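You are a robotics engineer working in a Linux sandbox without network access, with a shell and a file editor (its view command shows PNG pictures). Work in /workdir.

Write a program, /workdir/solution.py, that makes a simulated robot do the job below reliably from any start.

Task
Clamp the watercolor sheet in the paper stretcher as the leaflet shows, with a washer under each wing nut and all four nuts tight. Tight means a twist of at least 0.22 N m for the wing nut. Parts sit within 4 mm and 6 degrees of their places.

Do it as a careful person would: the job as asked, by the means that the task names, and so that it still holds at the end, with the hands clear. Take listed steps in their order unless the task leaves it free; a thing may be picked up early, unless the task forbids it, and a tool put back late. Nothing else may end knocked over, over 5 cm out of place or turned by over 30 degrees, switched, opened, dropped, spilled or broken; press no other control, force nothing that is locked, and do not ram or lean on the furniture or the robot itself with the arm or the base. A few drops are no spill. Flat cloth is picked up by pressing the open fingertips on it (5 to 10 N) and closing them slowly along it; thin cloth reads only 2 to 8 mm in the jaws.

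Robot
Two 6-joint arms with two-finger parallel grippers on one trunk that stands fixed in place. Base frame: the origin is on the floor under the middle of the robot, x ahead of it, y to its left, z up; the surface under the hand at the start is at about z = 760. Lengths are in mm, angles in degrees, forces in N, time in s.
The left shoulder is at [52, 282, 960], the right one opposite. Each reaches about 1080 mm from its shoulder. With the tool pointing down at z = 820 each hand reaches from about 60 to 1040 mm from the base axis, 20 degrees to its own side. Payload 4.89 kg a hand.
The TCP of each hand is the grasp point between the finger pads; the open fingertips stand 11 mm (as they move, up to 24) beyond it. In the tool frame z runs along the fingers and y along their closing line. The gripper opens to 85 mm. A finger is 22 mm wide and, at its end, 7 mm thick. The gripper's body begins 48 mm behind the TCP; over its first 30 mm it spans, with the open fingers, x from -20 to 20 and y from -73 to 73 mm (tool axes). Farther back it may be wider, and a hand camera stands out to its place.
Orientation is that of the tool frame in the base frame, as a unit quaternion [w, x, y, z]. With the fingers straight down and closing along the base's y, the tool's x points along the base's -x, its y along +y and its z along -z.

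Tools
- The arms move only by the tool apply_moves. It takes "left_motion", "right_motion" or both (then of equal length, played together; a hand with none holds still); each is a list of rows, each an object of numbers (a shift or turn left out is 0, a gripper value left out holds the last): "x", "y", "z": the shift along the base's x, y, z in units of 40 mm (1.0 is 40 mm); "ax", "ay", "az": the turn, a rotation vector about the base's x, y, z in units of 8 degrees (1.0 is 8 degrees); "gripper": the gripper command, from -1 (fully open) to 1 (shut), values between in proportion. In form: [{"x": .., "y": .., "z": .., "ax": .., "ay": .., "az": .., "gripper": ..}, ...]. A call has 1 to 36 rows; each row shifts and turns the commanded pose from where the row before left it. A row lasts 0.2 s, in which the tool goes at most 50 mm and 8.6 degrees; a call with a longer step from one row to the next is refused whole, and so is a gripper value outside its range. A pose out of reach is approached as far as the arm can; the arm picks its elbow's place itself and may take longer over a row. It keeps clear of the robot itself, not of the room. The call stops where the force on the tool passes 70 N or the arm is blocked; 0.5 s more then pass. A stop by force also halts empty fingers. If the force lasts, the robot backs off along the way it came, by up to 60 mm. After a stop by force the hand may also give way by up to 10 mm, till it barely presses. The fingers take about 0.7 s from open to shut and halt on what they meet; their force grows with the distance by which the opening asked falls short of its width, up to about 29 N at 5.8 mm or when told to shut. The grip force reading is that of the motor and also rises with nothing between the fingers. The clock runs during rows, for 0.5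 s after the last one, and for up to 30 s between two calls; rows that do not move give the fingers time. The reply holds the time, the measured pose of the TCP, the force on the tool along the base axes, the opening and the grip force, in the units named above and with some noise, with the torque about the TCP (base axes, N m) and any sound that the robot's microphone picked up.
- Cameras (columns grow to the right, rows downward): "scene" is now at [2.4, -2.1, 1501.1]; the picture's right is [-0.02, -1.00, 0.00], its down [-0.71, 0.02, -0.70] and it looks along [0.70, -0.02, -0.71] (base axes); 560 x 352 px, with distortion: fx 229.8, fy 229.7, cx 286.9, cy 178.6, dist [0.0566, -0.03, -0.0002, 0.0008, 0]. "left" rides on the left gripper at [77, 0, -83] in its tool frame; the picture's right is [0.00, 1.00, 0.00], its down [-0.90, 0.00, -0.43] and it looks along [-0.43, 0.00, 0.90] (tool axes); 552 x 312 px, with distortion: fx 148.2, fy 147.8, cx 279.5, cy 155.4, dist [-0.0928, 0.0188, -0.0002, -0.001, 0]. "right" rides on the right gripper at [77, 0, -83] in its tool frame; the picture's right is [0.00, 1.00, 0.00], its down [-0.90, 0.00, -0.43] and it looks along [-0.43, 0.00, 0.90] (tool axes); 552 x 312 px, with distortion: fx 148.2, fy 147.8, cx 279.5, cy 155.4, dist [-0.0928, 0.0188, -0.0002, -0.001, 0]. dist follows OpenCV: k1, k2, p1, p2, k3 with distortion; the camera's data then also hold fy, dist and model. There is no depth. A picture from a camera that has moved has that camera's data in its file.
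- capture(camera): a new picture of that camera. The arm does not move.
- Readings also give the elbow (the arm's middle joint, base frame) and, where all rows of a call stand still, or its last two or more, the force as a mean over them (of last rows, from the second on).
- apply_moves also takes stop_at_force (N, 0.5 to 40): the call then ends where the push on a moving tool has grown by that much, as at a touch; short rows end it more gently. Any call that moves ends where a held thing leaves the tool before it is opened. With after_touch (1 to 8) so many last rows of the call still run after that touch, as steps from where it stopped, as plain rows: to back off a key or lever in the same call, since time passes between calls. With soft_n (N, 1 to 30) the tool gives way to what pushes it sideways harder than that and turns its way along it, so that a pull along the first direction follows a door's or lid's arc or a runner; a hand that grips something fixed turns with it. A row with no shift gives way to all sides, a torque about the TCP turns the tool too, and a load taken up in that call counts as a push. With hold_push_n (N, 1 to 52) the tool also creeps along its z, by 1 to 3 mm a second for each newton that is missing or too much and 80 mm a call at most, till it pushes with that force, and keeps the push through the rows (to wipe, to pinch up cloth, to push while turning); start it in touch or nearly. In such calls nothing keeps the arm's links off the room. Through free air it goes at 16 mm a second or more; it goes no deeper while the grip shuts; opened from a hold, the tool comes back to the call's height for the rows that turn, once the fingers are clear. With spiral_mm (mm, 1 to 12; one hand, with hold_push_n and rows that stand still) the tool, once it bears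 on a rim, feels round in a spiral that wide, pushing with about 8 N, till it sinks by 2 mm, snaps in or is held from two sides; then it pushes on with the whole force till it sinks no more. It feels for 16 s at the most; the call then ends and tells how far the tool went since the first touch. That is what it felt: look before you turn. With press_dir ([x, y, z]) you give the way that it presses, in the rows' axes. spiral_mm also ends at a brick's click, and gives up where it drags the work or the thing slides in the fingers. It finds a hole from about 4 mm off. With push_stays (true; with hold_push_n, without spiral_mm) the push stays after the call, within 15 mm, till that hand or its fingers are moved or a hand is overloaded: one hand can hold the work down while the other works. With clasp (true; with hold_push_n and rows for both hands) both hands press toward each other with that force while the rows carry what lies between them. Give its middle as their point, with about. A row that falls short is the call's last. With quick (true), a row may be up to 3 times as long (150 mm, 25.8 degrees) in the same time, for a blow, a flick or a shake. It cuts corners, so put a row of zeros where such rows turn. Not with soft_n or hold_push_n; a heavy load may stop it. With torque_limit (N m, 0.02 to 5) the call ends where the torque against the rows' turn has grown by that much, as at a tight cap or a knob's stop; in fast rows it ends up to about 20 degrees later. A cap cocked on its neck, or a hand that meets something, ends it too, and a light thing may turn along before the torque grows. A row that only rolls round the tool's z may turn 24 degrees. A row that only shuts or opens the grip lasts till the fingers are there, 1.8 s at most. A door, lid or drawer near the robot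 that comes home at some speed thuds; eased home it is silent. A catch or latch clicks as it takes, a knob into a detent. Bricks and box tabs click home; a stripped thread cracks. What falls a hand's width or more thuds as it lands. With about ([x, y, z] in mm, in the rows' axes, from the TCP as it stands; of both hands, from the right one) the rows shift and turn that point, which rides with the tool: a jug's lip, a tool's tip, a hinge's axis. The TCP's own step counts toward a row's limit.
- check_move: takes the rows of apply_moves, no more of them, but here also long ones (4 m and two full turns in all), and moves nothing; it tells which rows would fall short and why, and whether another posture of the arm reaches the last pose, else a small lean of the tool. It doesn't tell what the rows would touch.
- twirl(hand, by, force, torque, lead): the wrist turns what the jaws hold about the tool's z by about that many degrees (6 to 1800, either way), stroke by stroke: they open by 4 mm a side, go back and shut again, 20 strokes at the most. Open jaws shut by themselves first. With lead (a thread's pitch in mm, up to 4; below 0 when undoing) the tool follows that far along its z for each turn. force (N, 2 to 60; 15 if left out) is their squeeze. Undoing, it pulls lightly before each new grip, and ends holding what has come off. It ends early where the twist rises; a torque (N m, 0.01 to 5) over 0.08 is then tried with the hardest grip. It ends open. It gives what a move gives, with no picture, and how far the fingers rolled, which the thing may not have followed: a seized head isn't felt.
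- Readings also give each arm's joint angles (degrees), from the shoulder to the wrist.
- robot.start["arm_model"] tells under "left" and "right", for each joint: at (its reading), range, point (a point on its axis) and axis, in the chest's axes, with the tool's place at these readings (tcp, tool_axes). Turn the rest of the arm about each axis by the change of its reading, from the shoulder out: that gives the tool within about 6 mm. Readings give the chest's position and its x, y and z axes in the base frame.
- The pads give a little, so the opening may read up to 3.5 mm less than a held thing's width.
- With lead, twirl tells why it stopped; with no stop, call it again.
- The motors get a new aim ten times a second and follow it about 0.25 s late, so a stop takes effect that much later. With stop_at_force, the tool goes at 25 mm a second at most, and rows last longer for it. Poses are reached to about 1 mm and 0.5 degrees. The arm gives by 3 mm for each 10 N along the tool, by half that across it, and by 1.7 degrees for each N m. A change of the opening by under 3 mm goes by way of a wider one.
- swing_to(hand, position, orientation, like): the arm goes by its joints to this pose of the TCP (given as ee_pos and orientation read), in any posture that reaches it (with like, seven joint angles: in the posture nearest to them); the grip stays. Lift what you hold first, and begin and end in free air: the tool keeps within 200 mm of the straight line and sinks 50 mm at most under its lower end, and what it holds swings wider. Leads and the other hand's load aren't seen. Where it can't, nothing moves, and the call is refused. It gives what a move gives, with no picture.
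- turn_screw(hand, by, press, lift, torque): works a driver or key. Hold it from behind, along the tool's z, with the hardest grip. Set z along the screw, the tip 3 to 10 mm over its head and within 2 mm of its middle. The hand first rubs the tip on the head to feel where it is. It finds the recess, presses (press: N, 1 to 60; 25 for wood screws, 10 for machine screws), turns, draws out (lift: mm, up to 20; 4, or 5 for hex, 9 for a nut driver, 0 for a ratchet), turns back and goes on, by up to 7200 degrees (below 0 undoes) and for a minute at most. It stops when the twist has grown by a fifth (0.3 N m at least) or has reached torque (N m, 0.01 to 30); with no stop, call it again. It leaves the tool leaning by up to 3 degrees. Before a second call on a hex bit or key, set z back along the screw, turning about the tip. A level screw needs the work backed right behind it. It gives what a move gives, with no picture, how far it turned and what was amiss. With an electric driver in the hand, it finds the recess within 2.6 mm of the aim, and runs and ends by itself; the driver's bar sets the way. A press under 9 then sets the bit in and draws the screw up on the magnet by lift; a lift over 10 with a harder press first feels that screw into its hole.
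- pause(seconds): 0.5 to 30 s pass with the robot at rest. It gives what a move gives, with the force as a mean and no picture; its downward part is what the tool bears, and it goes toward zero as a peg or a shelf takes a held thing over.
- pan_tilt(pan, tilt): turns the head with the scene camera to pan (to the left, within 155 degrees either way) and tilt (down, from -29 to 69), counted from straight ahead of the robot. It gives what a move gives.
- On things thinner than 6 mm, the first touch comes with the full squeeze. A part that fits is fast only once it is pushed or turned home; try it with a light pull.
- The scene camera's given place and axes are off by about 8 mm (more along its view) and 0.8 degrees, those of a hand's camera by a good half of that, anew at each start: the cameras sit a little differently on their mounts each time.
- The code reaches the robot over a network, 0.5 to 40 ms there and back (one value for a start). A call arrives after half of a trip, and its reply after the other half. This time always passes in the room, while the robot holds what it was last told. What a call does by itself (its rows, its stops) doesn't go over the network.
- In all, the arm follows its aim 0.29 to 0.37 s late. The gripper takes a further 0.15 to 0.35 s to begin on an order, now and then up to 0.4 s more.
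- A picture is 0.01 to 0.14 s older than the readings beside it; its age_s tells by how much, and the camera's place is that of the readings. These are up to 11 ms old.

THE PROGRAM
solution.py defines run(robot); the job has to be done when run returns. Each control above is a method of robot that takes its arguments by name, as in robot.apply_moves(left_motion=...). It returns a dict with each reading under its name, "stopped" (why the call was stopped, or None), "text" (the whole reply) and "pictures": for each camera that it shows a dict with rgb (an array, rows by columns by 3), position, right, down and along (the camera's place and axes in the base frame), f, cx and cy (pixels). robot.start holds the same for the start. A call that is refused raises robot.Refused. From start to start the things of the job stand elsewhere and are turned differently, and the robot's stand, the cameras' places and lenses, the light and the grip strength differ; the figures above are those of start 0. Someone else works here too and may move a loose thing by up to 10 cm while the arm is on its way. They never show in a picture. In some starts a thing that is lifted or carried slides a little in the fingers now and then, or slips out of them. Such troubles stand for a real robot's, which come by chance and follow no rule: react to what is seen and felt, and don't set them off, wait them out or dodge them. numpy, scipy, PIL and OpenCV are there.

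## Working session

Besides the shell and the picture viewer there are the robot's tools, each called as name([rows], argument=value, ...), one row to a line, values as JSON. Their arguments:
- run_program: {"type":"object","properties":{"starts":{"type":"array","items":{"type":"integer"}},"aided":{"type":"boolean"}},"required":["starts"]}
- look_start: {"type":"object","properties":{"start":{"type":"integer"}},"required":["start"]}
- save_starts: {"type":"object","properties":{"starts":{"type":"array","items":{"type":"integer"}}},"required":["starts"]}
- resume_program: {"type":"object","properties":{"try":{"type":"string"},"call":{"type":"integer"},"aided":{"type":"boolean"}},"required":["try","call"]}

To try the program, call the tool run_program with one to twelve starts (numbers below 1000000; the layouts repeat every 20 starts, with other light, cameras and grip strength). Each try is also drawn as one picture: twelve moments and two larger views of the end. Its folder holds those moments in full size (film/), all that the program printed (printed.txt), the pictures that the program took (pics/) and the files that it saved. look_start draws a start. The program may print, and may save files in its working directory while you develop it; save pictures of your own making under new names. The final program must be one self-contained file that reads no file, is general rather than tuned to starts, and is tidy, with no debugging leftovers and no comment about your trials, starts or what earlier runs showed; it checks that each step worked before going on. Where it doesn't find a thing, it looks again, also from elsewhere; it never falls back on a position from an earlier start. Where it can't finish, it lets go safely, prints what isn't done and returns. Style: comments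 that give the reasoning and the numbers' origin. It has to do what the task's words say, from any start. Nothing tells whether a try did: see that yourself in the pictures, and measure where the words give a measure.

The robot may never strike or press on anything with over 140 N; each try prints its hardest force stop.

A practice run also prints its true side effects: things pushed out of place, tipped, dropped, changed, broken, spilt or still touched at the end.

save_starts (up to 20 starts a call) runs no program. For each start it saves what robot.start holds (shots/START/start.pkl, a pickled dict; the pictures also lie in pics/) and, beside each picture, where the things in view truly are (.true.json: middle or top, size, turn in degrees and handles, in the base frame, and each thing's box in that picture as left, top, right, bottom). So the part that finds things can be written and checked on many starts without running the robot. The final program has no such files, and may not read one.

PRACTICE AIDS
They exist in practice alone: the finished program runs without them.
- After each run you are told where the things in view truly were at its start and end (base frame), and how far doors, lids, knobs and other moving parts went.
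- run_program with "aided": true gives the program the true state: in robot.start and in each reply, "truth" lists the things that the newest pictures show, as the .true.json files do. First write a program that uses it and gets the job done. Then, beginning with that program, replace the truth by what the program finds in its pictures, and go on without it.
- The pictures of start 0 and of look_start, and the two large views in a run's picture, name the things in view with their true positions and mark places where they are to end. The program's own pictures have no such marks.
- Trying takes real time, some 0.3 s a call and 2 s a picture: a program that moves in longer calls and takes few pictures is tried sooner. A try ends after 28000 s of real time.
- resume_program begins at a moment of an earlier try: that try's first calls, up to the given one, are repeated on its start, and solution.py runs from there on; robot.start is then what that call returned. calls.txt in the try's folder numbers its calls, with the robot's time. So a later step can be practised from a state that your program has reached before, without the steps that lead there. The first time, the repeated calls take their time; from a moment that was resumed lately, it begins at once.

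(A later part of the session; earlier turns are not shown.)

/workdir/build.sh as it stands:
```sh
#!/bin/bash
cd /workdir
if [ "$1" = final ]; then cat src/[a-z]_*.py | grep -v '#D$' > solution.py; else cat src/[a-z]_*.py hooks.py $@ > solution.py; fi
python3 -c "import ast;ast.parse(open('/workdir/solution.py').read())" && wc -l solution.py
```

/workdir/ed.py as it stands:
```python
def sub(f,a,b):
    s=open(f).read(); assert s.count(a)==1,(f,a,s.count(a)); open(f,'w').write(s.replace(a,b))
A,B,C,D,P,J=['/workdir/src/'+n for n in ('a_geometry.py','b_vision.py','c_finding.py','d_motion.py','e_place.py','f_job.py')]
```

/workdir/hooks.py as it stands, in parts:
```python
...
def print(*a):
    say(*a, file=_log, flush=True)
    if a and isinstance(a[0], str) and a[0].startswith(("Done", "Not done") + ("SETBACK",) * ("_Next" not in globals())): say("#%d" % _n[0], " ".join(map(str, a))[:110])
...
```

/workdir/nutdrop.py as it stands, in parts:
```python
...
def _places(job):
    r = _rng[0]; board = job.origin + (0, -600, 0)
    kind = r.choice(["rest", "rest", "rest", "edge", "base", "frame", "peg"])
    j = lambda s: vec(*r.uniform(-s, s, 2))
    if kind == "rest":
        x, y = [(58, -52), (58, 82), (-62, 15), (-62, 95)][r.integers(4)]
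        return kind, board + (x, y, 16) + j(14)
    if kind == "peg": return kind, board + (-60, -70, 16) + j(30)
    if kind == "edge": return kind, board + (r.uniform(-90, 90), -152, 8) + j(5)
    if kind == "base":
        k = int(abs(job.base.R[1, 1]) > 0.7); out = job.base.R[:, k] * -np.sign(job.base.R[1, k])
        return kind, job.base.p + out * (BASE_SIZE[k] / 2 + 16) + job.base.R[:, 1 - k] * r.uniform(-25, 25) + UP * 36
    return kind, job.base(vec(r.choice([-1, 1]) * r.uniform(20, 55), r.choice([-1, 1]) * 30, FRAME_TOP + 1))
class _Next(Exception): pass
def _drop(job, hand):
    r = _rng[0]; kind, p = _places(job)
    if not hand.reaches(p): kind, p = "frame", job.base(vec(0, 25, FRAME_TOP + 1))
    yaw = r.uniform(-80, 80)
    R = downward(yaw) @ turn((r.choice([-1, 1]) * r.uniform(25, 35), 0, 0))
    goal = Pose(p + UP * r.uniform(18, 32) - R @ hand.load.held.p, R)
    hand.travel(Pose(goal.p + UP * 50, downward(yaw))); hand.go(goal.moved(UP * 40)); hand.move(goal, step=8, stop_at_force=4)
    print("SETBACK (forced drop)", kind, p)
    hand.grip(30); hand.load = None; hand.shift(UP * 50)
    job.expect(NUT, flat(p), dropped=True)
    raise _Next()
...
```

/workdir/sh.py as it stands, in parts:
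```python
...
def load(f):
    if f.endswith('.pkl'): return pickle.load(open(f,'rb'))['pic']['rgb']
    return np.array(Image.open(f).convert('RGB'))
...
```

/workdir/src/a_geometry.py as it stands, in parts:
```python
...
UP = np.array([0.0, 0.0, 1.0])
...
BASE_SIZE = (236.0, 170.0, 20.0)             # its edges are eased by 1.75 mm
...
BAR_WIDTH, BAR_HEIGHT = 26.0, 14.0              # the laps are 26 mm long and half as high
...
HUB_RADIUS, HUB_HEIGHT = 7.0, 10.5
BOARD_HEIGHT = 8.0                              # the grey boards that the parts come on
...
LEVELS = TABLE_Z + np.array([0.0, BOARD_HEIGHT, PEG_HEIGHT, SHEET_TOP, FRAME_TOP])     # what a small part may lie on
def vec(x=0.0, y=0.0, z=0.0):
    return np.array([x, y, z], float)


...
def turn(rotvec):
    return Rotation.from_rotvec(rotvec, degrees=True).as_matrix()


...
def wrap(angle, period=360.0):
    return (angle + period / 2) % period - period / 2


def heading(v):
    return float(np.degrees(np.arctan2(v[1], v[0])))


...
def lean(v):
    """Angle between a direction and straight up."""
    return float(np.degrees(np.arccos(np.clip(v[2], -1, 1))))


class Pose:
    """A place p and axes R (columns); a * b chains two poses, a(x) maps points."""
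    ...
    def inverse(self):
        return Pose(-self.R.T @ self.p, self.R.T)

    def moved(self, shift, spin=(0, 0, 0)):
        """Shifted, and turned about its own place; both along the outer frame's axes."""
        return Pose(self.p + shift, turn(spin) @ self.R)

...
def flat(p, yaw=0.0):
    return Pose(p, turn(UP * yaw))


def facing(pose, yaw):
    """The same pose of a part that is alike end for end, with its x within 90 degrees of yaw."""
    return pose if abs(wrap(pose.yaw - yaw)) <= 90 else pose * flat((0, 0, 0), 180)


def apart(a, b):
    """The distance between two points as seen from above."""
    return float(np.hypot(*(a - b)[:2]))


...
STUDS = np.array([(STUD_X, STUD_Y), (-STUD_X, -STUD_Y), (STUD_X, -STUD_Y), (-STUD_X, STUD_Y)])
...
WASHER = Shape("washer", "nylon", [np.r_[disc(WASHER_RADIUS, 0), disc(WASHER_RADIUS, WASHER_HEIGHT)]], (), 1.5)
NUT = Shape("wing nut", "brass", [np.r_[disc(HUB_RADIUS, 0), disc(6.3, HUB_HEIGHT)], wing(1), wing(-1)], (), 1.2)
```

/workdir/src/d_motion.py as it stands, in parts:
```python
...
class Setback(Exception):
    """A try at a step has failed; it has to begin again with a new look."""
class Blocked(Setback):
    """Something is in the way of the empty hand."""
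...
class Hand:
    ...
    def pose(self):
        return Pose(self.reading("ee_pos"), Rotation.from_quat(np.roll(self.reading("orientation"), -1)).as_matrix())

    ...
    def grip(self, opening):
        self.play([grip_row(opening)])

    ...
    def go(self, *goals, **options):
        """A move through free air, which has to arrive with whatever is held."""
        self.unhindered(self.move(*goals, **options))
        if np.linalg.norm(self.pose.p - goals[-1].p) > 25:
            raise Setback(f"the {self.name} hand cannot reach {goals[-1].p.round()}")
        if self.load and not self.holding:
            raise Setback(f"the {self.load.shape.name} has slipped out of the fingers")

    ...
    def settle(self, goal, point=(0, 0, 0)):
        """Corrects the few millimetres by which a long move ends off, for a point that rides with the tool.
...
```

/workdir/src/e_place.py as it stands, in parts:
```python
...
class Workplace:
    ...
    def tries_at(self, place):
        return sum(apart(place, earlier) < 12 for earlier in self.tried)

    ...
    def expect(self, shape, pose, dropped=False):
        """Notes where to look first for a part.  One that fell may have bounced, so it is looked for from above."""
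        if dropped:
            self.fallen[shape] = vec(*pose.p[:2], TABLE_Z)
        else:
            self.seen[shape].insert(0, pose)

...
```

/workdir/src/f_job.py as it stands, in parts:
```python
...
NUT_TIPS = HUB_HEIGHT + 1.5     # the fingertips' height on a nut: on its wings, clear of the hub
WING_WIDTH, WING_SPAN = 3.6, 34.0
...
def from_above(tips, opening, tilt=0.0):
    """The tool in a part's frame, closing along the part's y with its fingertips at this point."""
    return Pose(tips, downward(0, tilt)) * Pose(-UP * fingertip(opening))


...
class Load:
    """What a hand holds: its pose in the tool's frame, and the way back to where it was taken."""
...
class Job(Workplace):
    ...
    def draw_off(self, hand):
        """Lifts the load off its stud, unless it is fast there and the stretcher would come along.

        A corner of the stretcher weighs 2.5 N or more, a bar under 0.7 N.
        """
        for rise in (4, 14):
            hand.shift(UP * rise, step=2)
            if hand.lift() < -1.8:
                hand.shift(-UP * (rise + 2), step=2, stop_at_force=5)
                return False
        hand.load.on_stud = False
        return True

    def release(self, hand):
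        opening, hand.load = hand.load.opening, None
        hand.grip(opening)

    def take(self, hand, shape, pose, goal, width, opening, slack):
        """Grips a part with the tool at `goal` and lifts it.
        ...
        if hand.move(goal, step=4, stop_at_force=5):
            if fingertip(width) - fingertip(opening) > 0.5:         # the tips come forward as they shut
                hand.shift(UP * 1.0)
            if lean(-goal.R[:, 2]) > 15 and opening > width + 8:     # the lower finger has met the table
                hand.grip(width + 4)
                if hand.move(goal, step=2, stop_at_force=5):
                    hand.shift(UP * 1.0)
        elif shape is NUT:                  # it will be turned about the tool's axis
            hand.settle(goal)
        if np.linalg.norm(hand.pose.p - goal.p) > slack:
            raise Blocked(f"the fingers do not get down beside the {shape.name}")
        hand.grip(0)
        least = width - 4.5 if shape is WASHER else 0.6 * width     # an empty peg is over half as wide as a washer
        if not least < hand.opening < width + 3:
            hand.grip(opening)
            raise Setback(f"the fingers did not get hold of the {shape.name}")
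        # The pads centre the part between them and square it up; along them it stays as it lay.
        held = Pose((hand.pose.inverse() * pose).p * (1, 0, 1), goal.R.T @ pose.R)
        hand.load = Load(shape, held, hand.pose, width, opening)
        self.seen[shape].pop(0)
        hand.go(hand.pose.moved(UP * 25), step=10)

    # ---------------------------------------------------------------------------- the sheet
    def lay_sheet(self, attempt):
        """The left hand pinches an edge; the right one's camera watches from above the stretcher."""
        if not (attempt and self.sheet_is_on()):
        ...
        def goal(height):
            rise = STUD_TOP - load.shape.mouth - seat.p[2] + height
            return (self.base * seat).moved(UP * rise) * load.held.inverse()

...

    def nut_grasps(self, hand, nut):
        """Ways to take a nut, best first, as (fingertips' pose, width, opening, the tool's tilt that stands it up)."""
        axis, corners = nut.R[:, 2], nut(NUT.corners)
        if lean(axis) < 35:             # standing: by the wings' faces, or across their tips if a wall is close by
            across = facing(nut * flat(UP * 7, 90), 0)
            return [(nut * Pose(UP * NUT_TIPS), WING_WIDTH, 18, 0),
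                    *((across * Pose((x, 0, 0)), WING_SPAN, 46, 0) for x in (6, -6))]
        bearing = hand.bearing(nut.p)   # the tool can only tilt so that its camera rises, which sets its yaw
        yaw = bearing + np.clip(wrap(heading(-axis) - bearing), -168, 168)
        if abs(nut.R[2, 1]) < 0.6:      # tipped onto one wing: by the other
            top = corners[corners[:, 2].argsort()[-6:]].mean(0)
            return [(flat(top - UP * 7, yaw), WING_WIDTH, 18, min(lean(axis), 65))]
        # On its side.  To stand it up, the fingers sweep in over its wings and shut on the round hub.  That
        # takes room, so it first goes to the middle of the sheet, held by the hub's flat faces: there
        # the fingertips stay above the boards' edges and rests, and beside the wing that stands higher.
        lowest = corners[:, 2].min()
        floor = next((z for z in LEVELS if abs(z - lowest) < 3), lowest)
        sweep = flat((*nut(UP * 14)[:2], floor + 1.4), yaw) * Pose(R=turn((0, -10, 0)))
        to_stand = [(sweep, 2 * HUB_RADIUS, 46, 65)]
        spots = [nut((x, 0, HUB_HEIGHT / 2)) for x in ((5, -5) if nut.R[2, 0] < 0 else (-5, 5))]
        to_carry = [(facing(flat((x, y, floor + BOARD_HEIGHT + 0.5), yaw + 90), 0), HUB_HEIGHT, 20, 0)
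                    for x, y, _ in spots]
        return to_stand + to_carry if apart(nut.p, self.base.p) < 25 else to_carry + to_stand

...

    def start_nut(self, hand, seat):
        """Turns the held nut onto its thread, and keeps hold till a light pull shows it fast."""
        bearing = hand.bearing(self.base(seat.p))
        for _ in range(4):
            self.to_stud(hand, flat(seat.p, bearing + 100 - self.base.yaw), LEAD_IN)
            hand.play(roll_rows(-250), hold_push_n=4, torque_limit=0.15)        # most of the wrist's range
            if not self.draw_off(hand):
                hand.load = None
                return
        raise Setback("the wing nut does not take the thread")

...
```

```bash
cd /workdir && cat > e10.py <<'EOF'
from ed import *
sub(J, '''            hand.settle(goal)
        if np.linalg.norm(hand.pose.p - goal.p) > slack:
            raise Blocked(f"the fingers do not get down beside the {shape.name}")
        hand.grip(0)
        least = width - 4.5 if shape is WASHER else 0.6 * width     # an empty peg is over half as wide as a washer
        if not least < hand.opening < width + 3:
            hand.grip(opening)
            raise Setback(f"the fingers did not get hold of the {shape.name}")
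''', '''            hand.settle(goal.moved(UP * max(0.0, hand.pose.p[2] - goal.p[2])))
        if np.linalg.norm(hand.pose.p - goal.p) > slack:
            raise Blocked(f"the fingers do not get down beside the {shape.name}")
        hand.grip(0)
        least = width - 4.5 if shape is WASHER else 0.6 * width     # an empty peg is over half as wide as a washer
        swept = shape is NUT and opening > WING_SPAN                # the fingers may hold it anyhow, or a rest with it
        if not least < hand.opening < (WING_SPAN if swept else width) + 3:
            hand.grip(opening)
            raise Setback(f"the fingers did not get hold of the {shape.name}")
''')
sub(J, '''        hand.load = Load(shape, held, hand.pose, width, opening)
        self.seen[shape].pop(0)
        hand.go(hand.pose.moved(UP * 25), step=10)
''', '''        hand.load = Load(shape, held, hand.pose, width, opening)
        if swept and not self.draw_off(hand):
            self.release(hand)
            raise Setback("the fingers hold more than the wing nut")
        self.seen[shape].pop(0)
        hand.go(hand.load.way[0].moved(UP * 25), step=10)
''')
sub(J, '''        """Lifts the load off its stud, unless it is fast there and the stretcher would come along.
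''', '''        """Lifts the load clear of a stud, unless it is fast and the stretcher or a board would come along.
''')
old = open(J).read()
a = old.index('    def nut_grasps(self, hand, nut):'); b = old.index('    def start_nut(self')
new = '''    def along_wall(self, place):
        """A pose near a place, its y along the stretcher's nearest wall and 3 mm over half a finger's width off it."""
        spot = self.base.inverse()(place)
        k = int(np.argmax(np.abs(spot[:2]) - STUDS[0]))
        inner, outer = STUDS[0, k] - BAR_WIDTH / 2 - 14, BASE_SIZE[k] / 2 + 14
        out = abs(spot[k])
        spot[k] = np.sign(spot[k]) * (min(out, inner) if out < STUDS[0, k] else max(out, outer))
        return facing(self.base * flat(spot, 90 * k), 0)

    def nut_grasps(self, hand, nut):
        """Ways to take a nut, best first, as (fingertips' pose, width, opening, the tool's tilt that stands it up).

        The last is for a nut against a wall: the fingers shut around all of it, only to carry it away.
        """
        axis, corners = nut.R[:, 2], nut(NUT.corners)
        lowest = corners[:, 2].min()
        floor = next((z for z in LEVELS if abs(z - lowest) < 3), lowest)
        anyhow = [(self.along_wall(vec(*nut(UP * 10)[:2], floor + 3)), 2 * HUB_RADIUS, 46, 0)]
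        if lean(axis) < 35:             # standing: by the wings' faces
            return [(nut * Pose(UP * NUT_TIPS), WING_WIDTH, 18, 0)] + anyhow
        bearing = hand.bearing(nut.p)   # the tool can only tilt so that its camera rises, which sets its yaw
        yaw = bearing + np.clip(wrap(heading(-axis) - bearing), -168, 168)
        if abs(nut.R[2, 1]) < 0.6:      # tipped onto one wing: by the other
            top = corners[corners[:, 2].argsort()[-6:]].mean(0)
            return [(flat(top - UP * 7, yaw), WING_WIDTH, 18, min(lean(axis), 65))] + anyhow
        # On its side.  To stand it up, the fingers sweep in over its wings and shut on the round hub.  That
        # takes room, so it first goes to the middle of the sheet, held by the hub's flat faces: there
        # the fingertips stay above the boards' edges and rests, and beside the wing that stands higher.
        sweep = flat((*nut(UP * 14)[:2], floor + 1.4), yaw) * Pose(R=turn((0, -10, 0)))
        to_stand = [(sweep, 2 * HUB_RADIUS, 46, 65)]
        spots = [nut((x, 0, HUB_HEIGHT / 2)) for x in ((5, -5) if nut.R[2, 0] < 0 else (-5, 5))]
        to_carry = [(facing(flat((x, y, floor + BOARD_HEIGHT + 0.5), yaw + 90), 0), HUB_HEIGHT, 20, 0)
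                    for x, y, _ in spots]
        return (to_stand + to_carry if apart(nut.p, self.base.p) < 25 else to_carry + to_stand) + anyhow

    def take_nut(self, hand, nut):
        """Takes a nut however it lies; after two misses at one place, in another way.  Returns that way's tilt."""
        nut = facing(nut, 0)
        ways = self.nut_grasps(hand, nut)
        first = self.tries_at(nut.p) // 2 % len(ways)
        self.tried.append(nut.p)
        for tips, width, opening, tilt in ways[first:] + ways[:first]:
            try:
                slack = 5 if lean(nut.R[:, 2]) < 35 else 3.5        # leaves the pads 2 to 3 mm of the nut
                self.take(hand, NUT, nut, tips * from_above(vec(), width), width, opening, slack)
                self.tried = []
                return tilt
            except Blocked:
                print("SETBACK (blocked", width, ")")  #D
                self.doubted = nut.p
        self.expect(NUT, nut, dropped=True)         # another nut may be in the way, which then has to go first
        raise Setback("the fingers do not get down beside the wing nut")

'''
open(J, 'w').write(old[:a] + new + old[b:])
EOF
python3 e10.py && awk 'length>120 && !/#D$/' src/*.py; python3 nl.py 034_start300 034_start310 034_start312 034_start315 | cut -c1-170 | head -120
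```

```text
034_start300
 #228  [ 779.44, -333.47, 768. ], 109.8, 0.0 q  0.61 z804.8 w3.6 [(forced drop) ]
 #254  [690.08, -44.61, 760. ], 155.1, 0.0 q  0.6 stop@804.2 [(blocked 3.6 )] stop@801.3 [(blocked 34.0 ] stop@801.4 [(blocked 34.0 ] [do not get dow]
 #297  [689.98, -44.54, 760. ], 155.5, 0.0 q  0.57 stop@804.2 [(blocked 3.6 )] stop@801.5 [(blocked 34.0 ] stop@801.5 [(blocked 34.0 ] [do not get dow]
 #340  [ 587.8 , -338.48, 760. ], 68.7, 0.0 q  0.62 z796.7 w3.2 [(forced drop) ]
 #371  [ 643.55, -279.83, 768. ], 7.5, 0.0 q  0.71 z803.6 w3.4 [(forced drop) ]
 #396  [ 779.8 , -267.87, 768. ], 167.6, 0.0 q  0.67 z803.9 w3.6 [(forced drop) ]
 #422  [652.94, -96.53, 774.88], 102.8, 90.4 q  0.66 z799.8 w10.2 stop@812.8 STAND
 #449  [710.82, 82.47, 788.77], -178.9, 92.3 q  0.7 z810.9 w22.1 [did not get ho]
 #471  [700.63, 55.53, 787.94], 92.4, 90.9 q  0.74 z813.9 w10.2 stop@814. STAND
 #500  [711.06, 81.35, 788.34], -179.4, 90.6 q  0.72 z810.9 w22.1 [did not get ho]
 #521  [709.23, 80.47, 788.69], -177.8, 91.1 q  0.71 z811.5 w21.7 [did not get ho]
 #543  [709.63, 86.58, 793.18], -164.2, 119.8 q  0.72 z813.5 w10.0 stop@813.5 STAND
 #571  [712.38, 79.55, 787.85], -178.6, 90.6 q  0.71 z813.2 w13.4 stop@807.3 STAND
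 #598  [715.4 , 119.21, 780.8 ], 60.4, 0.0 q  0.6 z816.3 w3.5 [(forced drop) ]
 #625  [ 647.87, -193.06, 774.19], 124.1, 82.7 q  0.7 z800.5 w13.1 stop@813.4 STAND
 #656  [714.95, 81.62, 787.91], -163.7, 91.8 q  0.73 z810.1 w12.7 stop@806.9 STAND
 #686  [716.06, 118.97, 780.8 ], 61.4, 0.0 q  0.58 z817.1 w3.4 [(forced drop) ]
 #713  [ 670.77, -362.19, 766.56], 18.1, 90.0 q  0.72 z791.8 w10.1 stop@812.4 STAND
 #741  [709.78, 93.47, 787.5 ], -1.1, 90.0 q  0.73 z810.2 w12.6 STAND
 #767  [717.3 , 119.63, 780.8 ], 99.4, 0.0 q  0.59 z816.4 w3.5 [(forced drop) ]
 #791  [675.59, -58.42, 774.76], -59.8, 66.4 q  0.46 [the wing nut h]
 #805  [675.87, -58.57, 773.73], -59.9, 66.3 q  0.47 z811.7 w0.1 [did not get ho]
 #828  [675.72, -58.15, 774.72], -57.6, 64.8 q  0.44 z813.3 w0.0 [did not get ho]
 #848  [676.09, -58.34, 775.06], -59.2, 60.4 q  0.47 z813.4 w0.0 [did not get ho]
 #871  [675.61, -58.35, 774.2 ], -63.1, 65.9 q  0.46 z812.4 w0.1 [did not get ho]
 #892  [675.85, -58.85, 773.61], -58.6, 59.8 q  0.46 z811.7 w0.1 [did not get ho]
 #914  [689.51, -73.47, 775.02], -91.4, 93.4 q  0.7 z799.9 w10.1 stop@813. STAND
 #944  [710.28, 81.68, 789.17], 179.6, 95.1 q  0.73 z810.8 w22.3 [did not get ho]
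 #967  [707.61, 80.92, 788.41], -178.9, 92.7 q  0.73 z810.9 w21.3 [did not get ho]
 #990  [716.84, 94.8 , 792.12], -146.3, 118.7 q  0.73 z805.8 w33.7 [did not get ho]
 #1013  [717.77, 90.46, 788.79], -151.2, 93.7 q  0.69 z812.8 w10.0 stop@813. STAND
 #1041  [710.37, 81.24, 787.46], -179.4, 89.2 q  0.74 z811.8 w20.9 [did not get ho]
 #1065  [ 782.84, -394.27, 760. ], 117.9, 0.0 q  0.65 z796.8 w3.3 [(forced drop) ]
 #1092  [672.64, 43.18, 780.8 ], -176.7, 0.0 q  0.7 z817. w3.4 [(forced drop) ]
034_start310
 #194  [ 523.12, -310.25, 768. ], 46.6, 0.0 q  0.66 z803.6 w3.1 [(forced drop) ]
 #218  [ 600.27, -396.4 , 760. ], -38.2, 0.0 q  0.69 z795.9 w3.7 [(forced drop) ]
 #244  [ 664.89, -106.79, 774.81], 82.4, 87.5 q  0.71 z800.4 w10.3 stop@813.4 STAND
 #270  [610.35, 67.55, 788.06], -1.9, 91.3 q  0.7 z809.3 w12.8 stop@804.4 STAND
 #295  [610.42, 65.12, 780.8 ], 108.1, 0.0 q  0.57 z817. w3.1 [(forced drop) ]
 #319  [ 609.74, -195.38, 779.48], 104.9, 122.2 q  0.7 z800.8 w10.1 stop@813.8 STAND
 #343  [614.09, 56.62, 787.53], -176.5, 89.0 q  0.72 z806.6 w3.5 [did not get ho]
 #363  [613.79, 41.25, 780.8 ], 93.3, 0.0 q  0.54 z817.3 w3.2 [(forced drop) ]
 #390  [ 706.45, -323.88, 768. ], 110.3, 0.0 q  0.65 z804. w3.1 [the wing nut h]
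 #410  [ 707.37, -323.09, 768. ], 107.7, 0.0 q  0.61 z804. w3.1 [(forced drop) ]
 #438  [ 602.57, -188.09, 768. ], 12.1, 0.0 q  0.65 z803.7 w3.2 [(forced drop) ]
 #462  [653.56, 31.48, 780.8 ], 139.2, 0.0 q  0.62 stop@818.9 z818.9 w3.2 [(forced drop) ]
 #486  [ 735.64, -140.3 , 780.29], 32.5, 138.9 q  0.72 stop@801.7 z801.7 w17.2 [(blocked 3.6 )] [do not get dow]
 #509  [ 616.72, -352.88, 771.45], 80.1, 10.1 q  0.51 [the wing nut h]
 #525  [ 615.6 , -357.81, 773.11], 60.2, 72.9 q  0.51 z809.2 w0.0 [did not get ho]
 #545  [ 617.64, -352.11, 770.3 ], 81.1, 13.7 q  0.5 z801.9 w13.4 [did not get ho]
 #567  [ 618.5 , -347.03, 773.6 ], -82.2, 77.1 q  0.56 [the wing nut h]
 #583  [ 617.35, -353.05, 772.22], 79.4, 15.9 q  0.48 [the wing nut h]
 #599  [ 618.23, -346.9 , 773.66], -79.8, 78.4 q  0.57 [the wing nut h]
 #615  [ 617.63, -352.57, 770.98], 78.4, 13.6 q  0.52 z805.5 w0.0 [did not get ho]
 #636  [ 617.7 , -352.45, 771.02], 79.9, 14.6 q  0.5 [the wing nut h]
 #652  [ 617.45, -352.55, 771.37], 79.3, 15.6 q  0.52 z803. w0.0 [did not get ho]
 #680  [ 548.43, -385.6 , 760. ], 35.4, 0.0 q  0.71 z795.7 w3.4 [(forced drop) ]
 #708  [ 685.34, -331.69, 773.89], 32.9, 129.7 q  0.68 z793.2 w10.2 stop@813.3 STAND
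 #735  [611.62, 69.62, 787.94], -2.0, 90.5 q  0.71 z809.5 w12.7 STAND
 #759  [609.77, 66.16, 780.8 ], 108.3, 0.0 q  0.56 z816.8 w3.1 [(forced drop) ]
 #783  [667.16, 88.04, 780.8 ], 41.9, 0.0 q  0.63 z816.7 w3.0 [(forced drop) ]
 #807  [ 620.65, -353.53, 760. ], -35.3, 0.0 q  0.55 z796.7 w3.1 [(forced drop) ]
 #831  [ 605.6 , -179.72, 775.01], 44.3, 86.1 q  0.67 z800.8 w10.1 stop@813.6 STAND
 #856  [608.52, 67.69, 788.55], -0.4, 92.7 q  0.71 z809.6 w13.0 STAND
 #880  [609.58, 65.8 , 780.8 ], 109.0, 0.0 q  0.53 z816.7 w3.4 [(forced drop) ]
 #905  [565.55, 26.17, 780.8 ], -9.7, 0.0 q  0.65 stop@819.2 z819.2 w3.2 [(forced drop) ]
 #929  [615.86, -37.33, 767.03], 34.8, 81.1 q  0.68 stop@803.9 [(blocked 10.5 ] stop@798.2 [(blocked 10.5 ] stop@791.2 [(blocked 14.0 ] [do not get dow]
 #964  [616.17, -37.01, 767.14], 35.7, 84.8 q  0.7 stop@803.9 [(blocked 10.5 ] stop@797.8 [(blocked 10.5 ] stop@790.8 [(blocked 14.0 ] [do not get dow]
 #1000  [616.97, -35.59, 766.73], 33.1, 83.6 q  0.69 stop@803.5 [(blocked 10.5 ] stop@791.1 [(blocked 14.0 ] stop@804.1 [(blocked 10.5 ] [do not get dow]
 #1033  [617.06, -35.65, 767.24], 33.1, 84.0 q  0.68 stop@802.5 [(blocked 10.5 ] stop@791.2 [(blocked 14.0 ] stop@804. [(blocked 10.5 ] [do not get dow]
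 #1068  [ 737.51, -139.6 , 780.2 ], 37.2, 138.2 q  0.78 stop@804.1 z807.5 w0.0 [did not get ho]
 #1088  [ 738.99, -139.42, 780.25], 39.7, 139.2 q  0.75 z803. w0.0 [did not get ho]
 #1111  [ 770.04, -138.84, 765.13], -83.2, 68.4 q  0.59 z792.9 w10.1 STAND
 #1140  [608.91, 69.19, 788.37], -0.2, 91.8 q  0.69 z810.1 w12.9 stop@806. STAND
 #1169  [610.05, 65. , 780.8 ], 109.4, 0.0 q  0.57 z816.3 w3.3 [(forced drop) ]
034_start312
 #205  [ 672.23, -386.9 , 768. ], 91.0, 0.0 q  0.64 z804.3 w3.1 [(forced drop) ]
 #230  [739.65, -85.81, 767.18], -34.2, 94.1 q  0.62 z792.7 w9.9 stop@813.8 STAND
 #257  [754.02, 53.46, 787.13], -1.9, 88.9 q  0.68 z809.8 w12.7 stop@806. STAND
 #283  [755.71, 82.19, 780.8 ], 106.8, 0.0 q  0.62 z817.2 w2.9 [(forced drop) ]
 #312  [ 802.89, -153.79, 775.05], 166.6, 92.3 q  0.68 z801.1 w9.7 stop@814.1 STAND
 #343  [755.68, 42.79, 787.78], 179.5, 89.5 q  0.7 z809.2 w13.2 stop@803.4 STAND
 #370  [756.13, 81.61, 780.8 ], 104.9, 0.0 q  0.58 z817.3 w3.0 [(forced drop) ]
 #398  [ 690.07, -214.58, 773.81], 32.7, 84.4 q  0.68 z801.2 w10.0 STAND
 #426  [754.69, 54.26, 787.17], -1.4, 90.1 q  0.7 z806.6 w0.1 [did not get ho]
 #448  [756.57, 69.11, 775. ], 91.6, 0.0 q  0.5 z811.9 w13.5 [did not get ho]
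 #470  [756.69, 71.38, 780.8 ], 88.2, 0.0 q  0.58 z817.6 w3.3 [(forced drop) ]
 #502  [ 790.21, -297.75, 777.08], -87.7, 100.3 q  0.64 z800.2 w9.9 STAND
 #536  [755.23, 52.89, 787.25], -1.1, 89.5 q  0.71 z811.3 w12.9 stop@807.4 STAND
 #564  [754.62, 81.08, 780.8 ], 72.9, 0.0 q  0.58 z817.3 w3.0 [(forced drop) ]
 #591  [725.93, 88.66, 780.8 ], -26.7, 0.0 q  0.65 z816.4 w3.2 [(forced drop) ]
 #617  [783.62, 101.6 , 791.76], -85.2, 114.5 q  0.67 z814.1 w10.2 stop@813.7 STAND
 #646  [756.48, 53.86, 787.22], -0.9, 89.8 q  0.73 z811. w12.7 stop@806. STAND
 #672  [754.93, 79.94, 780.8 ], 109.7, 0.0 q  0.61 z817.6 w3.3 [(forced drop) ]
 #699  [ 677.93, -227.16, 771.99], 145.4, 41.7 q  0.67 [the wing nut h]
 #713  [ 678.12, -227.39, 772. ], 145.5, 42.0 q  0.63 z812.2 w3.3 STAND
 #740  [756.45, 92.05, 780.8 ], -89.9, 0.0 q  0.57 z816.8 w3.2 [(forced drop) ]
 #771  [ 686.05, -216.25, 773.57], 26.7, 81.7 q  0.67 z800.9 w9.9 STAND
 #797  [753.29, 54.61, 787.37], -1.2, 90.4 q  0.7 z811.2 w12.5 stop@805.3 STAND
 #824  [756.62, 80.08, 780.8 ], 109.0, 0.0 q  0.6 z817.3 w3.0 [(forced drop) ]
 #853  [ 682.21, -215.2 , 779.43], 102.1, 122.2 q  0.7 z801.8 w10.4 STAND
 #882  [756.52, 41.75, 787.76], -179.6, 90.5 q  0.7 z811.6 w13.3 STAND
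 #910  [754.71, 81.26, 780.8 ], 69.2, 0.0 q  0.57 z815.8 w2.9 [(forced drop) ]
 #937  [773.66, -91.46, 765.83], -171.2, 84.4 q  0.57 stop@802.9 [(blocked 10.5 ] stop@798.2 [(blocked 10.5 ] stop@803.1 [(blocked 14.0 ] [do not get dow]
 #968  [772.96, -91.58, 765.17], -174.0, 78.9 q  0.54 stop@803.1 [(blocked 10.5 ] stop@798.2 [(blocked 10.5 ] stop@803.1 [(blocked 14.0 ] [do not get dow]
 #999  [773.99, -91.55, 765.66], -170.4, 85.1 q  0.54 stop@803. [(blocked 10.5 ] stop@803.3 [(blocked 14.0 ] stop@803.6 [(blocked 10.5 ] [do not get dow]
 #1034  [773.73, -91.67, 765.15], -171.5, 81.3 q  0.53 stop@798. [(blocked 10.5 ] stop@803. [(blocked 14.0 ] stop@803.5 [(blocked 10.5 ] [do not get dow]
 #1067  [773.4 , -91.99, 765.28], -172.8, 84.3 q  0.53 stop@803. [(blocked 14.0 ] stop@802.4 [(blocked 10.5 ] stop@798.4 [(blocked 10.5 ] [do not get dow]
 #1102  [774.84, -91.44, 766.02], -168.6, 87.3 q  0.53 stop@803. [(blocked 14.0 ] stop@803.8 [(blocked 10.5 ] stop@802.2 [(blocked 10.5 ] [do not get dow]
 #1133  [773.7 , -91.35, 765.89], -171.5, 83.3 q  0.55 stop@803.5 [(blocked 10.5 ] stop@798.3 [(blocked 10.5 ] stop@803.1 [(blocked 14.0 ] [do not get dow]
 #1164  [774.42, -91.57, 766.79], -170.0, 91.2 q  0.54 stop@804. [(blocked 10.5 ] stop@798.1 [(blocked 10.5 ] stop@801.8 z801.8 w46.8 [(blocked 14.0 ] [do not get dow]
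 #1203  [772.91, -90.68, 761.33], 10.8, 52.7 q  0.52 stop@798.3 [(blocked 10.5 ] stop@803. [(blocked 14.0 ] stop@801.8 [(blocked 10.5 ] [do not get dow]
 #1239  [773.37, -91.41, 764.34], -171.4, 80.0 q  0.51 stop@798. [(blocked 10.5 ] stop@803. [(blocked 14.0 ] stop@802.6 [(blocked 10.5 ] [do not get dow]
034_start315
 #262  [ 622.84, -422.55, 769.47], 161.3, 1.2 q  0.66 z805.6 w3.5 [(forced drop) ]
 #288  [ 536.31, -385.92, 768. ], 40.1, 0.0 q  0.66 z805. w3.1 [the wing nut h]
 #312  [ 482.42, -483.96, 760. ], 15.4, 0.0 q  0.68 z795.1 w3.1 [(forced drop) ]
 #343  [515.59, 78.48, 780.8 ], 160.0, 0.0 q  0.59 stop@819.1 z819.1 w3.3 [(forced drop) ]
```

```bash
cd /workdir && python3 - <<'EOF'
from ed import *
sub(J, "floor + 3)), 2 * HUB_RADIUS", "floor + 5)), 2 * HUB_RADIUS")
N='/workdir/nutdrop.py'
sub(N, '["rest", "rest", "rest", "edge", "base", "frame", "peg"]', '["base", "base", "base", "frame", "frame", "rest"]')
sub(N, "BASE_SIZE[k] / 2 + 16)", "BASE_SIZE[k] / 2 + 12)")
sub(N, "r.uniform(20, 55), r.choice([-1, 1]) * 30", "r.uniform(45, 66), r.choice([-1, 1]) * 35")
sub(N, "> 1400", "> 900")
sub(N, "r.uniform(18, 32)", "r.uniform(12, 20)")
EOF
./build.sh nutdrop.py
```

```text
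2086 solution.py
```

run_program(starts=[300,310,312,315], aided=true)

```text
start 300: the program ran to its end; ended at 912 s after 675 calls; force stops 0; side effects: none; picture: runs/035_start300/film.png
truly, at the start (base frame, mm): paper stretcher middle [709.0, 85.0, 784.0], turned -100.0 degrees; watercolor sheet middle [770.0, 394.0, 785.0], turned -92.0 degrees; short lap bar middle [638.0, -145.0, 783.0], turned -90.0 degrees; long lap bar middle [758.0, -185.0, 783.0], turned -90.0 degrees; short lap bar middle [695.0, -145.0, 783.0], turned -90.0 degrees; long lap bar middle [815.0, -185.0, 783.0], turned -90.0 degrees; nylon washer middle [652.0, 487.0, 777.0], turned -92.0 degrees; nylon washer middle [650.0, 427.0, 777.0], turned -92.0 degrees; nylon washer middle [648.0, 367.0, 777.0], turned -92.0 degrees; nylon washer middle [646.0, 307.0, 777.0], turned -92.0 degrees; wing nut middle [782.0, -396.0, 770.0], turned -62.0 degrees; wing nut middle [587.0, -340.0, 770.0], turned 68.0 degrees; wing nut middle [679.0, -411.0, 770.0], turned 56.0 degrees; wing nut middle [779.0, -335.0, 778.0], turned -70.0 degrees; paper rest board middle [734.0, 395.0, 772.0], turned -92.0 degrees; stretcher bar board middle [728.0, -200.0, 768.0], turned -90.0 degrees
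truly, at the end (base frame, mm): paper stretcher middle [708.0, 85.0, 784.0], turned -99.0 degrees; watercolor sheet middle [711.0, 86.0, 780.0], turned -100.0 degrees; short lap bar middle [722.0, 177.0, 788.0], turned -9.0 degrees; long lap bar middle [769.0, 76.0, 788.0], turned -99.0 degrees; short lap bar middle [693.0, -5.0, 788.0], turned 171.0 degrees; long lap bar middle [648.0, 96.0, 788.0], turned -99.0 degrees; nylon washer middle [652.0, 487.0, 777.0], turned -92.0 degrees; nylon washer middle [650.0, 427.0, 777.0], turned -92.0 degrees; nylon washer middle [648.0, 367.0, 777.0], turned -92.0 degrees; nylon washer middle [646.0, 307.0, 777.0], turned -92.0 degrees; wing nut middle [782.0, -396.0, 770.0], turned -62.0 degrees; wing nut middle [709.0, -47.0, 770.0], turned 170.0 degrees; wing nut middle [679.0, -411.0, 770.0], turned 56.0 degrees; wing nut middle [778.0, -335.0, 778.0], turned -69.0 degrees; stretcher bar board middle [725.0, -200.0, 768.0], turned -89.0 degrees; paper rest board middle [734.0, 395.0, 772.0], turned -92.0 degrees
truly, parts that move: watercolour set lid turns from 0 (shut) to 184 (open) degrees: -0 at the start, -0 to -0 on the way, -0 at the end

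start 310: the program ran to its end; ended at 1052 s after 775 calls; force stops 0; side effects: none; picture: runs/035_start310/film.png
truly, at the start (base frame, mm): paper stretcher middle [612.0, 62.0, 784.0], turned -179.0 degrees; watercolor sheet middle [674.0, 395.0, 785.0], turned -90.0 degrees; short lap bar middle [532.0, -140.0, 783.0], turned -87.0 degrees; long lap bar middle [647.0, -205.0, 781.0], turned 87.0 degrees; short lap bar middle [589.0, -137.0, 783.0], turned -87.0 degrees; long lap bar middle [711.0, -172.0, 783.0], turned -87.0 degrees; nylon washer middle [554.0, 486.0, 777.0], turned -90.0 degrees; nylon washer middle [553.0, 426.0, 777.0], turned -90.0 degrees; nylon washer middle [553.0, 366.0, 777.0], turned -90.0 degrees; nylon washer middle [553.0, 306.0, 777.0], turned -90.0 degrees; wing nut middle [549.0, -386.0, 770.0], turned 35.0 degrees; wing nut middle [524.0, -311.0, 778.0], turned -133.0 degrees; wing nut middle [708.0, -324.0, 778.0], turned -69.0 degrees; wing nut middle [601.0, -397.0, 770.0], turned -38.0 degrees; stretcher bar board middle [625.0, -191.0, 768.0], turned -87.0 degrees; paper rest board middle [638.0, 395.0, 772.0], turned -90.0 degrees
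truly, at the end (base frame, mm): paper stretcher middle [614.0, 63.0, 784.0], turned -178.0 degrees; watercolor sheet middle [616.0, 63.0, 781.0], turned -178.0 degrees; short lap bar middle [522.0, 60.0, 788.0], turned -88.0 degrees; long lap bar middle [616.0, 1.0, 788.0], turned 2.0 degrees; short lap bar middle [706.0, 67.0, 788.0], turned -88.0 degrees; long lap bar middle [612.0, 124.0, 788.0], turned 2.0 degrees; nylon washer middle [553.0, 426.0, 777.0], turned -90.0 degrees; nylon washer middle [553.0, 366.0, 777.0], turned -90.0 degrees; nylon washer middle [553.0, 306.0, 777.0], turned -90.0 degrees; wing nut middle [549.0, -386.0, 770.0], turned 35.0 degrees; wing nut middle [566.0, 89.0, 791.0], turned -158.0 degrees; wing nut middle [708.0, -324.0, 778.0], turned -69.0 degrees; wing nut middle [601.0, -397.0, 770.0], turned -38.0 degrees; empty half pan middle [845.0, -385.0, 767.0], turned -108.0 degrees; stretcher bar board middle [625.0, -191.0, 768.0], turned -87.0 degrees; paper rest board middle [638.0, 395.0, 772.0], turned -90.0 degrees
truly, parts that move: watercolour set lid turns from 0 (shut) to 184 (open) degrees: -0 at the start, -0 to -0 on the way, -0 at the end

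start 312: the program ran to its end; ended at 970 s after 705 calls; force stops 0; side effects: none; picture: runs/035_start312/film.png
truly, at the start (base frame, mm): paper stretcher middle [755.0, 50.0, 784.0], turned -90.0 degrees; watercolor sheet middle [764.0, 350.0, 785.0], turned -90.0 degrees; short lap bar middle [638.0, -195.0, 783.0], turned -90.0 degrees; long lap bar middle [758.0, -235.0, 783.0], turned -90.0 degrees; short lap bar middle [695.0, -195.0, 783.0], turned -90.0 degrees; long lap bar middle [815.0, -235.0, 783.0], turned -90.0 degrees; nylon washer middle [643.0, 440.0, 777.0], turned -90.0 degrees; nylon washer middle [643.0, 380.0, 777.0], turned -90.0 degrees; nylon washer middle [643.0, 320.0, 777.0], turned -90.0 degrees; nylon washer middle [643.0, 260.0, 777.0], turned -90.0 degrees; wing nut middle [685.0, -308.0, 778.0], turned 108.0 degrees; wing nut middle [587.0, -205.0, 770.0], turned -48.0 degrees; wing nut middle [589.0, -52.0, 770.0], turned 76.0 degrees; wing nut middle [672.0, -386.0, 778.0], turned -89.0 degrees; paper rest board middle [728.0, 350.0, 772.0], turned -90.0 degrees; stretcher bar board middle [728.0, -250.0, 768.0], turned -90.0 degrees
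truly, at the end (base frame, mm): paper stretcher middle [756.0, 49.0, 784.0], turned -90.0 degrees; watercolor sheet middle [758.0, 51.0, 781.0], turned -90.0 degrees; short lap bar middle [757.0, 141.0, 788.0], turned 0.0 degrees; long lap bar middle [817.0, 49.0, 788.0], turned -90.0 degrees; short lap bar middle [756.0, -44.0, 788.0], turned -180.0 degrees; long lap bar middle [695.0, 50.0, 788.0], turned -91.0 degrees; nylon washer middle [643.0, 440.0, 777.0], turned -90.0 degrees; nylon washer middle [643.0, 380.0, 777.0], turned -90.0 degrees; nylon washer middle [643.0, 320.0, 777.0], turned -90.0 degrees; nylon washer middle [643.0, 260.0, 777.0], turned -90.0 degrees; wing nut middle [685.0, -308.0, 778.0], turned 108.0 degrees; wing nut middle [587.0, -205.0, 770.0], turned -48.0 degrees; wing nut middle [589.0, -52.0, 770.0], turned 76.0 degrees; wing nut middle [735.0, -81.0, 767.0], turned -177.0 degrees; stretcher bar board middle [728.0, -250.0, 768.0], turned -90.0 degrees; empty half pan middle [945.0, -435.0, 767.0], turned -108.0 degrees
truly, parts that move: watercolour set lid turns from 0 (shut) to 184 (open) degrees: -0 at the start, -0 to -0 on the way, -0 at the end

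start 315: the program ran to its end; ended at 918 s after 665 calls; force stops 0; side effects: none; picture: runs/035_start315/film.png
truly, at the start (base frame, mm): paper stretcher middle [560.0, 41.0, 784.0], turned 176.0 degrees; watercolor sheet middle [614.0, 300.0, 785.0], turned -90.0 degrees; short lap bar middle [488.0, -245.0, 783.0], turned -90.0 degrees; long lap bar middle [608.0, -285.0, 783.0], turned -90.0 degrees; short lap bar middle [545.0, -245.0, 783.0], turned -90.0 degrees; long lap bar middle [676.0, -267.0, 783.0], turned 79.0 degrees; nylon washer middle [493.0, 390.0, 777.0], turned -90.0 degrees; nylon washer middle [493.0, 330.0, 777.0], turned -90.0 degrees; nylon washer middle [493.0, 270.0, 777.0], turned -90.0 degrees; nylon washer middle [493.0, 210.0, 777.0], turned -90.0 degrees; wing nut middle [623.0, -422.0, 778.0], turned 162.0 degrees; wing nut middle [450.0, -252.0, 770.0], turned 101.0 degrees; wing nut middle [483.0, -484.0, 770.0], turned 15.0 degrees; wing nut middle [475.0, -531.0, 770.0], turned 3.0 degrees; stretcher bar board middle [578.0, -300.0, 768.0], turned -90.0 degrees; paper rest board middle [578.0, 300.0, 772.0], turned -90.0 degrees
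truly, at the end (base frame, mm): paper stretcher middle [561.0, 40.0, 784.0], turned 177.0 degrees; watercolor sheet middle [562.0, 41.0, 780.0], turned 177.0 degrees; short lap bar middle [653.0, 35.0, 788.0], turned -94.0 degrees; long lap bar middle [565.0, 101.0, 788.0], turned 177.0 degrees; short lap bar middle [470.0, 45.0, 788.0], turned -93.0 degrees; long lap bar middle [558.0, -21.0, 788.0], turned -4.0 degrees; nylon washer middle [493.0, 390.0, 777.0], turned -90.0 degrees; nylon washer middle [493.0, 330.0, 777.0], turned -90.0 degrees; nylon washer middle [493.0, 270.0, 777.0], turned -90.0 degrees; nylon washer middle [493.0, 210.0, 777.0], turned -90.0 degrees; wing nut middle [637.0, -353.0, 778.0], turned 76.0 degrees; wing nut middle [450.0, -252.0, 770.0], turned 101.0 degrees; wing nut middle [483.0, -484.0, 770.0], turned 15.0 degrees; wing nut middle [475.0, -531.0, 770.0], turned 3.0 degrees; stretcher bar board middle [578.0, -300.0, 768.0], turned -90.0 degrees; paper rest board middle [578.0, 300.0, 772.0], turned -90.0 degrees
truly, parts that move: watercolour set lid turns from 0 (shut) to 184 (open) degrees: -0 at the start, -0 to -0 on the way, -0 at the end
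```

```bash
cd /workdir && cp solution_final_031.py solution.py; python3 nl.py 035_start300 035_start310 035_start312 035_start315 | cut -c1-190; grep -h "Not done" runs/035*/printed.txt
```

```text
035_start300
 #206  [ 587.61, -338.95, 760. ], 68.3, 0.0 q  0.6 z795.8 w3.1 [(forced drop) ]
 #233  [731.96, 25.33, 780.8 ], -162.6, 0.0 q  0.7 stop@819.2 z819.1 w3.1 [(forced drop) ]
 #257  [ 769.59, -263.96, 780.31], 11.9, 122.5 q  0.73 z801.3 w10.3 stop@814.2 STAND
 #286  [705.17, 92.46, 788.22], 0.7, 91.3 q  0.71 z811.6 w21.9 z813.8 w14.1 STAND
 #318  [713.9 , 118.58, 780.8 ], 59.9, 0.0 q  0.6 z817.3 w3.0 [(forced drop) ]
 #346  [655.56, -99.7 , 775.1 ], 132.7, 90.1 q  0.69 z800.2 w10.5 stop@813.2 STAND
 #372  [708.85, 80.24, 788.08], 176.5, 89.8 q  0.72 z811.4 w21.4 z813.8 w12.7 stop@807.5 STAND
 #402  [716.08, 119.08, 780.8 ], 102.7, 0.0 q  0.61 z817.4 w2.9 [(forced drop) ]
 #428  [733.88, 26.07, 780.8 ], -48.7, 0.0 q  0.6 z818.8 w3.3 [(forced drop) ]
 #454  [733.13, 27.7 , 781.36], 11.3, 5.5 q  0.7 z816.8 w3.4 [(forced drop) ]
 #480  [690.16, -47.31, 766.34], 168.6, 62.5 q  0.62 stop@804. [(blocked 10.5 ] stop@804.2 [(blocked 10.5 ] stop@818. [(blocked 14.0 ] z788.9 w13.0 stop@808.7 STAND
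 #526  [690.85, 85.92, 780.8 ], 154.7, 0.0 q  0.67 z817.1 w3.2 [(forced drop) ]
 #550  [676.89, -52.5 , 767.08], 152.8, 91.4 q  0.64 stop@804.1 [(blocked 10.5 ] stop@801.5 [(blocked 10.5 ] stop@818. [(blocked 14.0 ] z790.2 w22.4 stop@811.1 STAND
 #602  [707.18, 90.25, 786.98], 91.4, 85.4 q  0.67 z812.4 w12.7 stop@805.6 STAND
 #634  [714. , 117.75, 780.8 ], 99.9, 0.0 q  0.59 z816.9 w3.2 [(forced drop) ]
 #659  [734.09, 34.09, 780.8 ], 47.7, 0.0 q  0.63 stop@819.1 z819.2 w3.2 [(forced drop) ]
035_start310
 #202  [ 522.89, -310.36, 768. ], 46.6, 0.0 q  0.64 z804.6 w3.3 [(forced drop) ]
 #227  [590.29, -39.88, 765.84], 25.6, 68.4 q  0.6 stop@803.9 [(blocked 10.5 ] stop@798.1 [(blocked 10.5 ] stop@791.1 [(blocked 14.0 ] z791.4 w30.0 stop@811.9 STAND
 #279  [610.34, 53.42, 788.08], 126.8, 89.2 q  0.64 z805.9 w33.0 stop@803.4 STAND
 #307  [608.35, 73.62, 780.8 ], 155.5, 0.0 q  0.63 z816.8 w3.3 [(forced drop) ]
 #332  [604.16, -35.51, 765.16], 154.7, 46.2 q  0.63 stop@819. [(blocked 3.6 )] z793.9 w10.6 stop@815.5 STAND
 #367  [592.54, 53.62, 787.63], 177.6, 89.3 q  0.72 z809.6 w13.1 STAND
 #395  [610.4 , 63.76, 780.8 ], 109.2, 0.0 q  0.56 z816.2 w3.1 [(forced drop) ]
 #420  [558.08, 92.7 , 780.8 ], 23.2, 0.0 q  0.61 stop@819. z818.9 w3.1 [(forced drop) ]
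 #444  [561.94, 23.62, 780.8 ], 39.1, 0.0 q  0.6 stop@819.3 z819.3 w3.1 [(forced drop) ]
 #468  [621.42, -33.37, 760. ], 14.6, 0.0 q  0.59 stop@804. [(blocked 3.6 )] z788.2 w33.6 stop@809.3 STAND
 #503  [611.93, 60.79, 780.8 ], 103.1, 0.0 q  0.57 z817.1 w3.2 [(forced drop) ]
 #528  [ 599.01, -191.4 , 780.01], -0.3, 121.6 q  0.75 z801.5 w10.7 STAND
 #552  [610.01, 67.89, 788.36], 2.0, 92.6 q  0.71 z808.7 w12.7 stop@804.7 STAND
 #580  [611.14, 63.77, 780.8 ], 74.4, 0.0 q  0.59 z817. w3.1 [(forced drop) ]
 #604  [550.38, 95.51, 780.8 ], 7.9, 0.0 q  0.6 stop@819.1 z819. w3.2 [(forced drop) ]
 #628  [673.12, 29.5 , 780.8 ], 141.4, 0.0 q  0.6 stop@819. z818.9 w3.0 stop@894.5 [the right hand]
 #650  [636.59, -5.66, 794.8 ], 23.5, 0.0 q  0.64 [(forced drop) ]
 #676  [630.61, -38.73, 765.23], 0.9, 61.6 q  0.64 stop@796.1 [(blocked 10.5 ] stop@796.1 [(blocked 10.5 ] stop@791. [(blocked 14.0 ] z791.4 w33.5 stop@812.4 STAND
 #729  [617.79, 62.61, 793.08], 85.0, 121.0 q  0.72 z806.4 w33.8 stop@804.3 STAND
 #760  [612.22, 73.15, 780.8 ], 11.5, 0.0 q  0.6 z816.5 w3.2 [(forced drop) ]
035_start312
 #221  [ 672.05, -386.99, 768. ], 91.6, 0.0 q  0.66 z803.4 w3.3 [(forced drop) ]
 #246  [722.49, -18.06, 781.53], 74.7, 10.1 q  0.63 z816.6 w3.1 stop@815.8 STAND
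 #270  [758. , 46.24, 780.8 ], -0.5, 0.0 q  0.64 z816.7 w3.1 [(forced drop) ]
 #297  [787.1 , -97.16, 760. ], -7.5, 0.0 q  0.63 z795.9 w3.3 [(forced drop) ]
 #324  [733.21, -80.71, 767.14], 25.8, 88.1 q  0.71 stop@803.9 [(blocked 10.5 ] stop@803.8 [(blocked 10.5 ] stop@791. [(blocked 14.0 ] z791. w14.8 stop@812.4 STAND
 #378  [755.57, 51.11, 788.26], -31.1, 91.7 q  0.71 z809.6 w12.8 stop@806.5 STAND
 #409  [757.43, 79.7 , 780.8 ], 106.9, 0.0 q  0.57 z817.8 w3.0 [(forced drop) ]
 #435  [ 809.13, -314.93, 779.89], 9.7, 121.9 q  0.64 z802.3 w10.4 stop@815.3 STAND
 #464  [754.99, 53.86, 787.81], -0.5, 91.2 q  0.71 z811.4 w22.1 z812.8 w13.0 stop@806.1 STAND
 #500  [756.15, 81.61, 780.8 ], 70.9, 0.0 q  0.59 z817.5 w3.4 [(forced drop) ]
 #528  [760.84, -81.41, 760. ], -5.2, 0.0 q  0.51 stop@804. [(blocked 3.6 )] z789.4 w33.5 stop@810.3 STAND
 #565  [757.76, 46.74, 780.8 ], 85.0, 0.0 q  0.5 z817.3 w3.3 [(forced drop) ]
 #592  [721.26, -13.19, 780.8 ], -46.9, 0.0 q  0.62 stop@819.1 z819.1 w3.8 [(forced drop) ]
 #620  [756.85, -95.6 , 760. ], 34.7, 0.0 q  0.61 z796. w2.9 [(forced drop) ]
 #647  [769.95, -84.38, 760. ], 33.6, 0.0 q  0.54 stop@804.1 [(blocked 3.6 )] z788.7 w12.6 stop@809.5 STAND
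 #686  [752.49, 46.49, 780.8 ], 160.3, 0.0 q  0.61 z816.5 w3.5 [(forced drop) ]
035_start315
 #229  [ 623.41, -422.36, 768. ], 161.7, 0.0 q  0.67 z804. w3.5 [(forced drop) ]
 #256  [ 642.75, -222.3 , 768. ], 44.5, 0.0 q  0.66 z803.4 w3.3 [(forced drop) ]
 #280  [616.99, -67.49, 766.46], 166.8, 62.9 q  0.58 stop@803.9 [(blocked 10.5 ] stop@803.9 [(blocked 10.5 ] stop@818. [(blocked 14.0 ] z789.6 w12.6 stop@810.8 STAND
 #327  [543.97, 41.69, 780.8 ], 139.8, 0.0 q  0.57 z816.4 w3.5 [(forced drop) ]
 #356  [531.08, -55.6 , 760. ], 174.9, 0.0 q  0.46 stop@804. [(blocked 3.6 )] z789.9 w33.9 stop@810.9 STAND
 #394  [560.54, 36.76, 780.8 ], 89.2, 0.0 q  0.52 z817.1 w3.3 [(forced drop) ]
 #420  [542.11, -63.55, 767.77], 21.4, 91.2 q  0.69 z792. w10.0 stop@813. STAND
 #450  [561.96, 43.71, 788.81], 0.1, 90.1 q  0.72 z809.5 w12.9 stop@805.7 STAND
 #480  [560.51, 43.22, 780.8 ], 70.1, 0.0 q  0.59 z816.3 w3.3 [(forced drop) ]
 #505  [508.55, 75.47, 780.8 ], 116.8, 0.0 q  0.61 stop@818.9 z818.9 w3.2 [(forced drop) ]
 #532  [550.8 , -60.29, 760. ], 37.8, 0.0 q  0.57 stop@804.3 [(blocked 3.6 )] z788.8 w12.7 stop@809.6 STAND
 #571  [559.19, 39.15, 782.1 ], 158.9, 0.8 q  0.62 z818.6 w3.1 [(forced drop) ]
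 #597  [624.09, 69.77, 780.8 ], 41.1, 0.0 q  0.63 stop@819.1 z819. w3.0 [(forced drop) ]
 #622  [608.8 , 70.64, 782.26], -177.9, 0.1 q  0.6 z817.8 w3.3 [(forced drop) ]
 #649  [507.51, 76.8 , 780.8 ], 53.1, 0.0 q  0.59 stop@819.2 z819.2 w3.4 [(forced drop) ]
```

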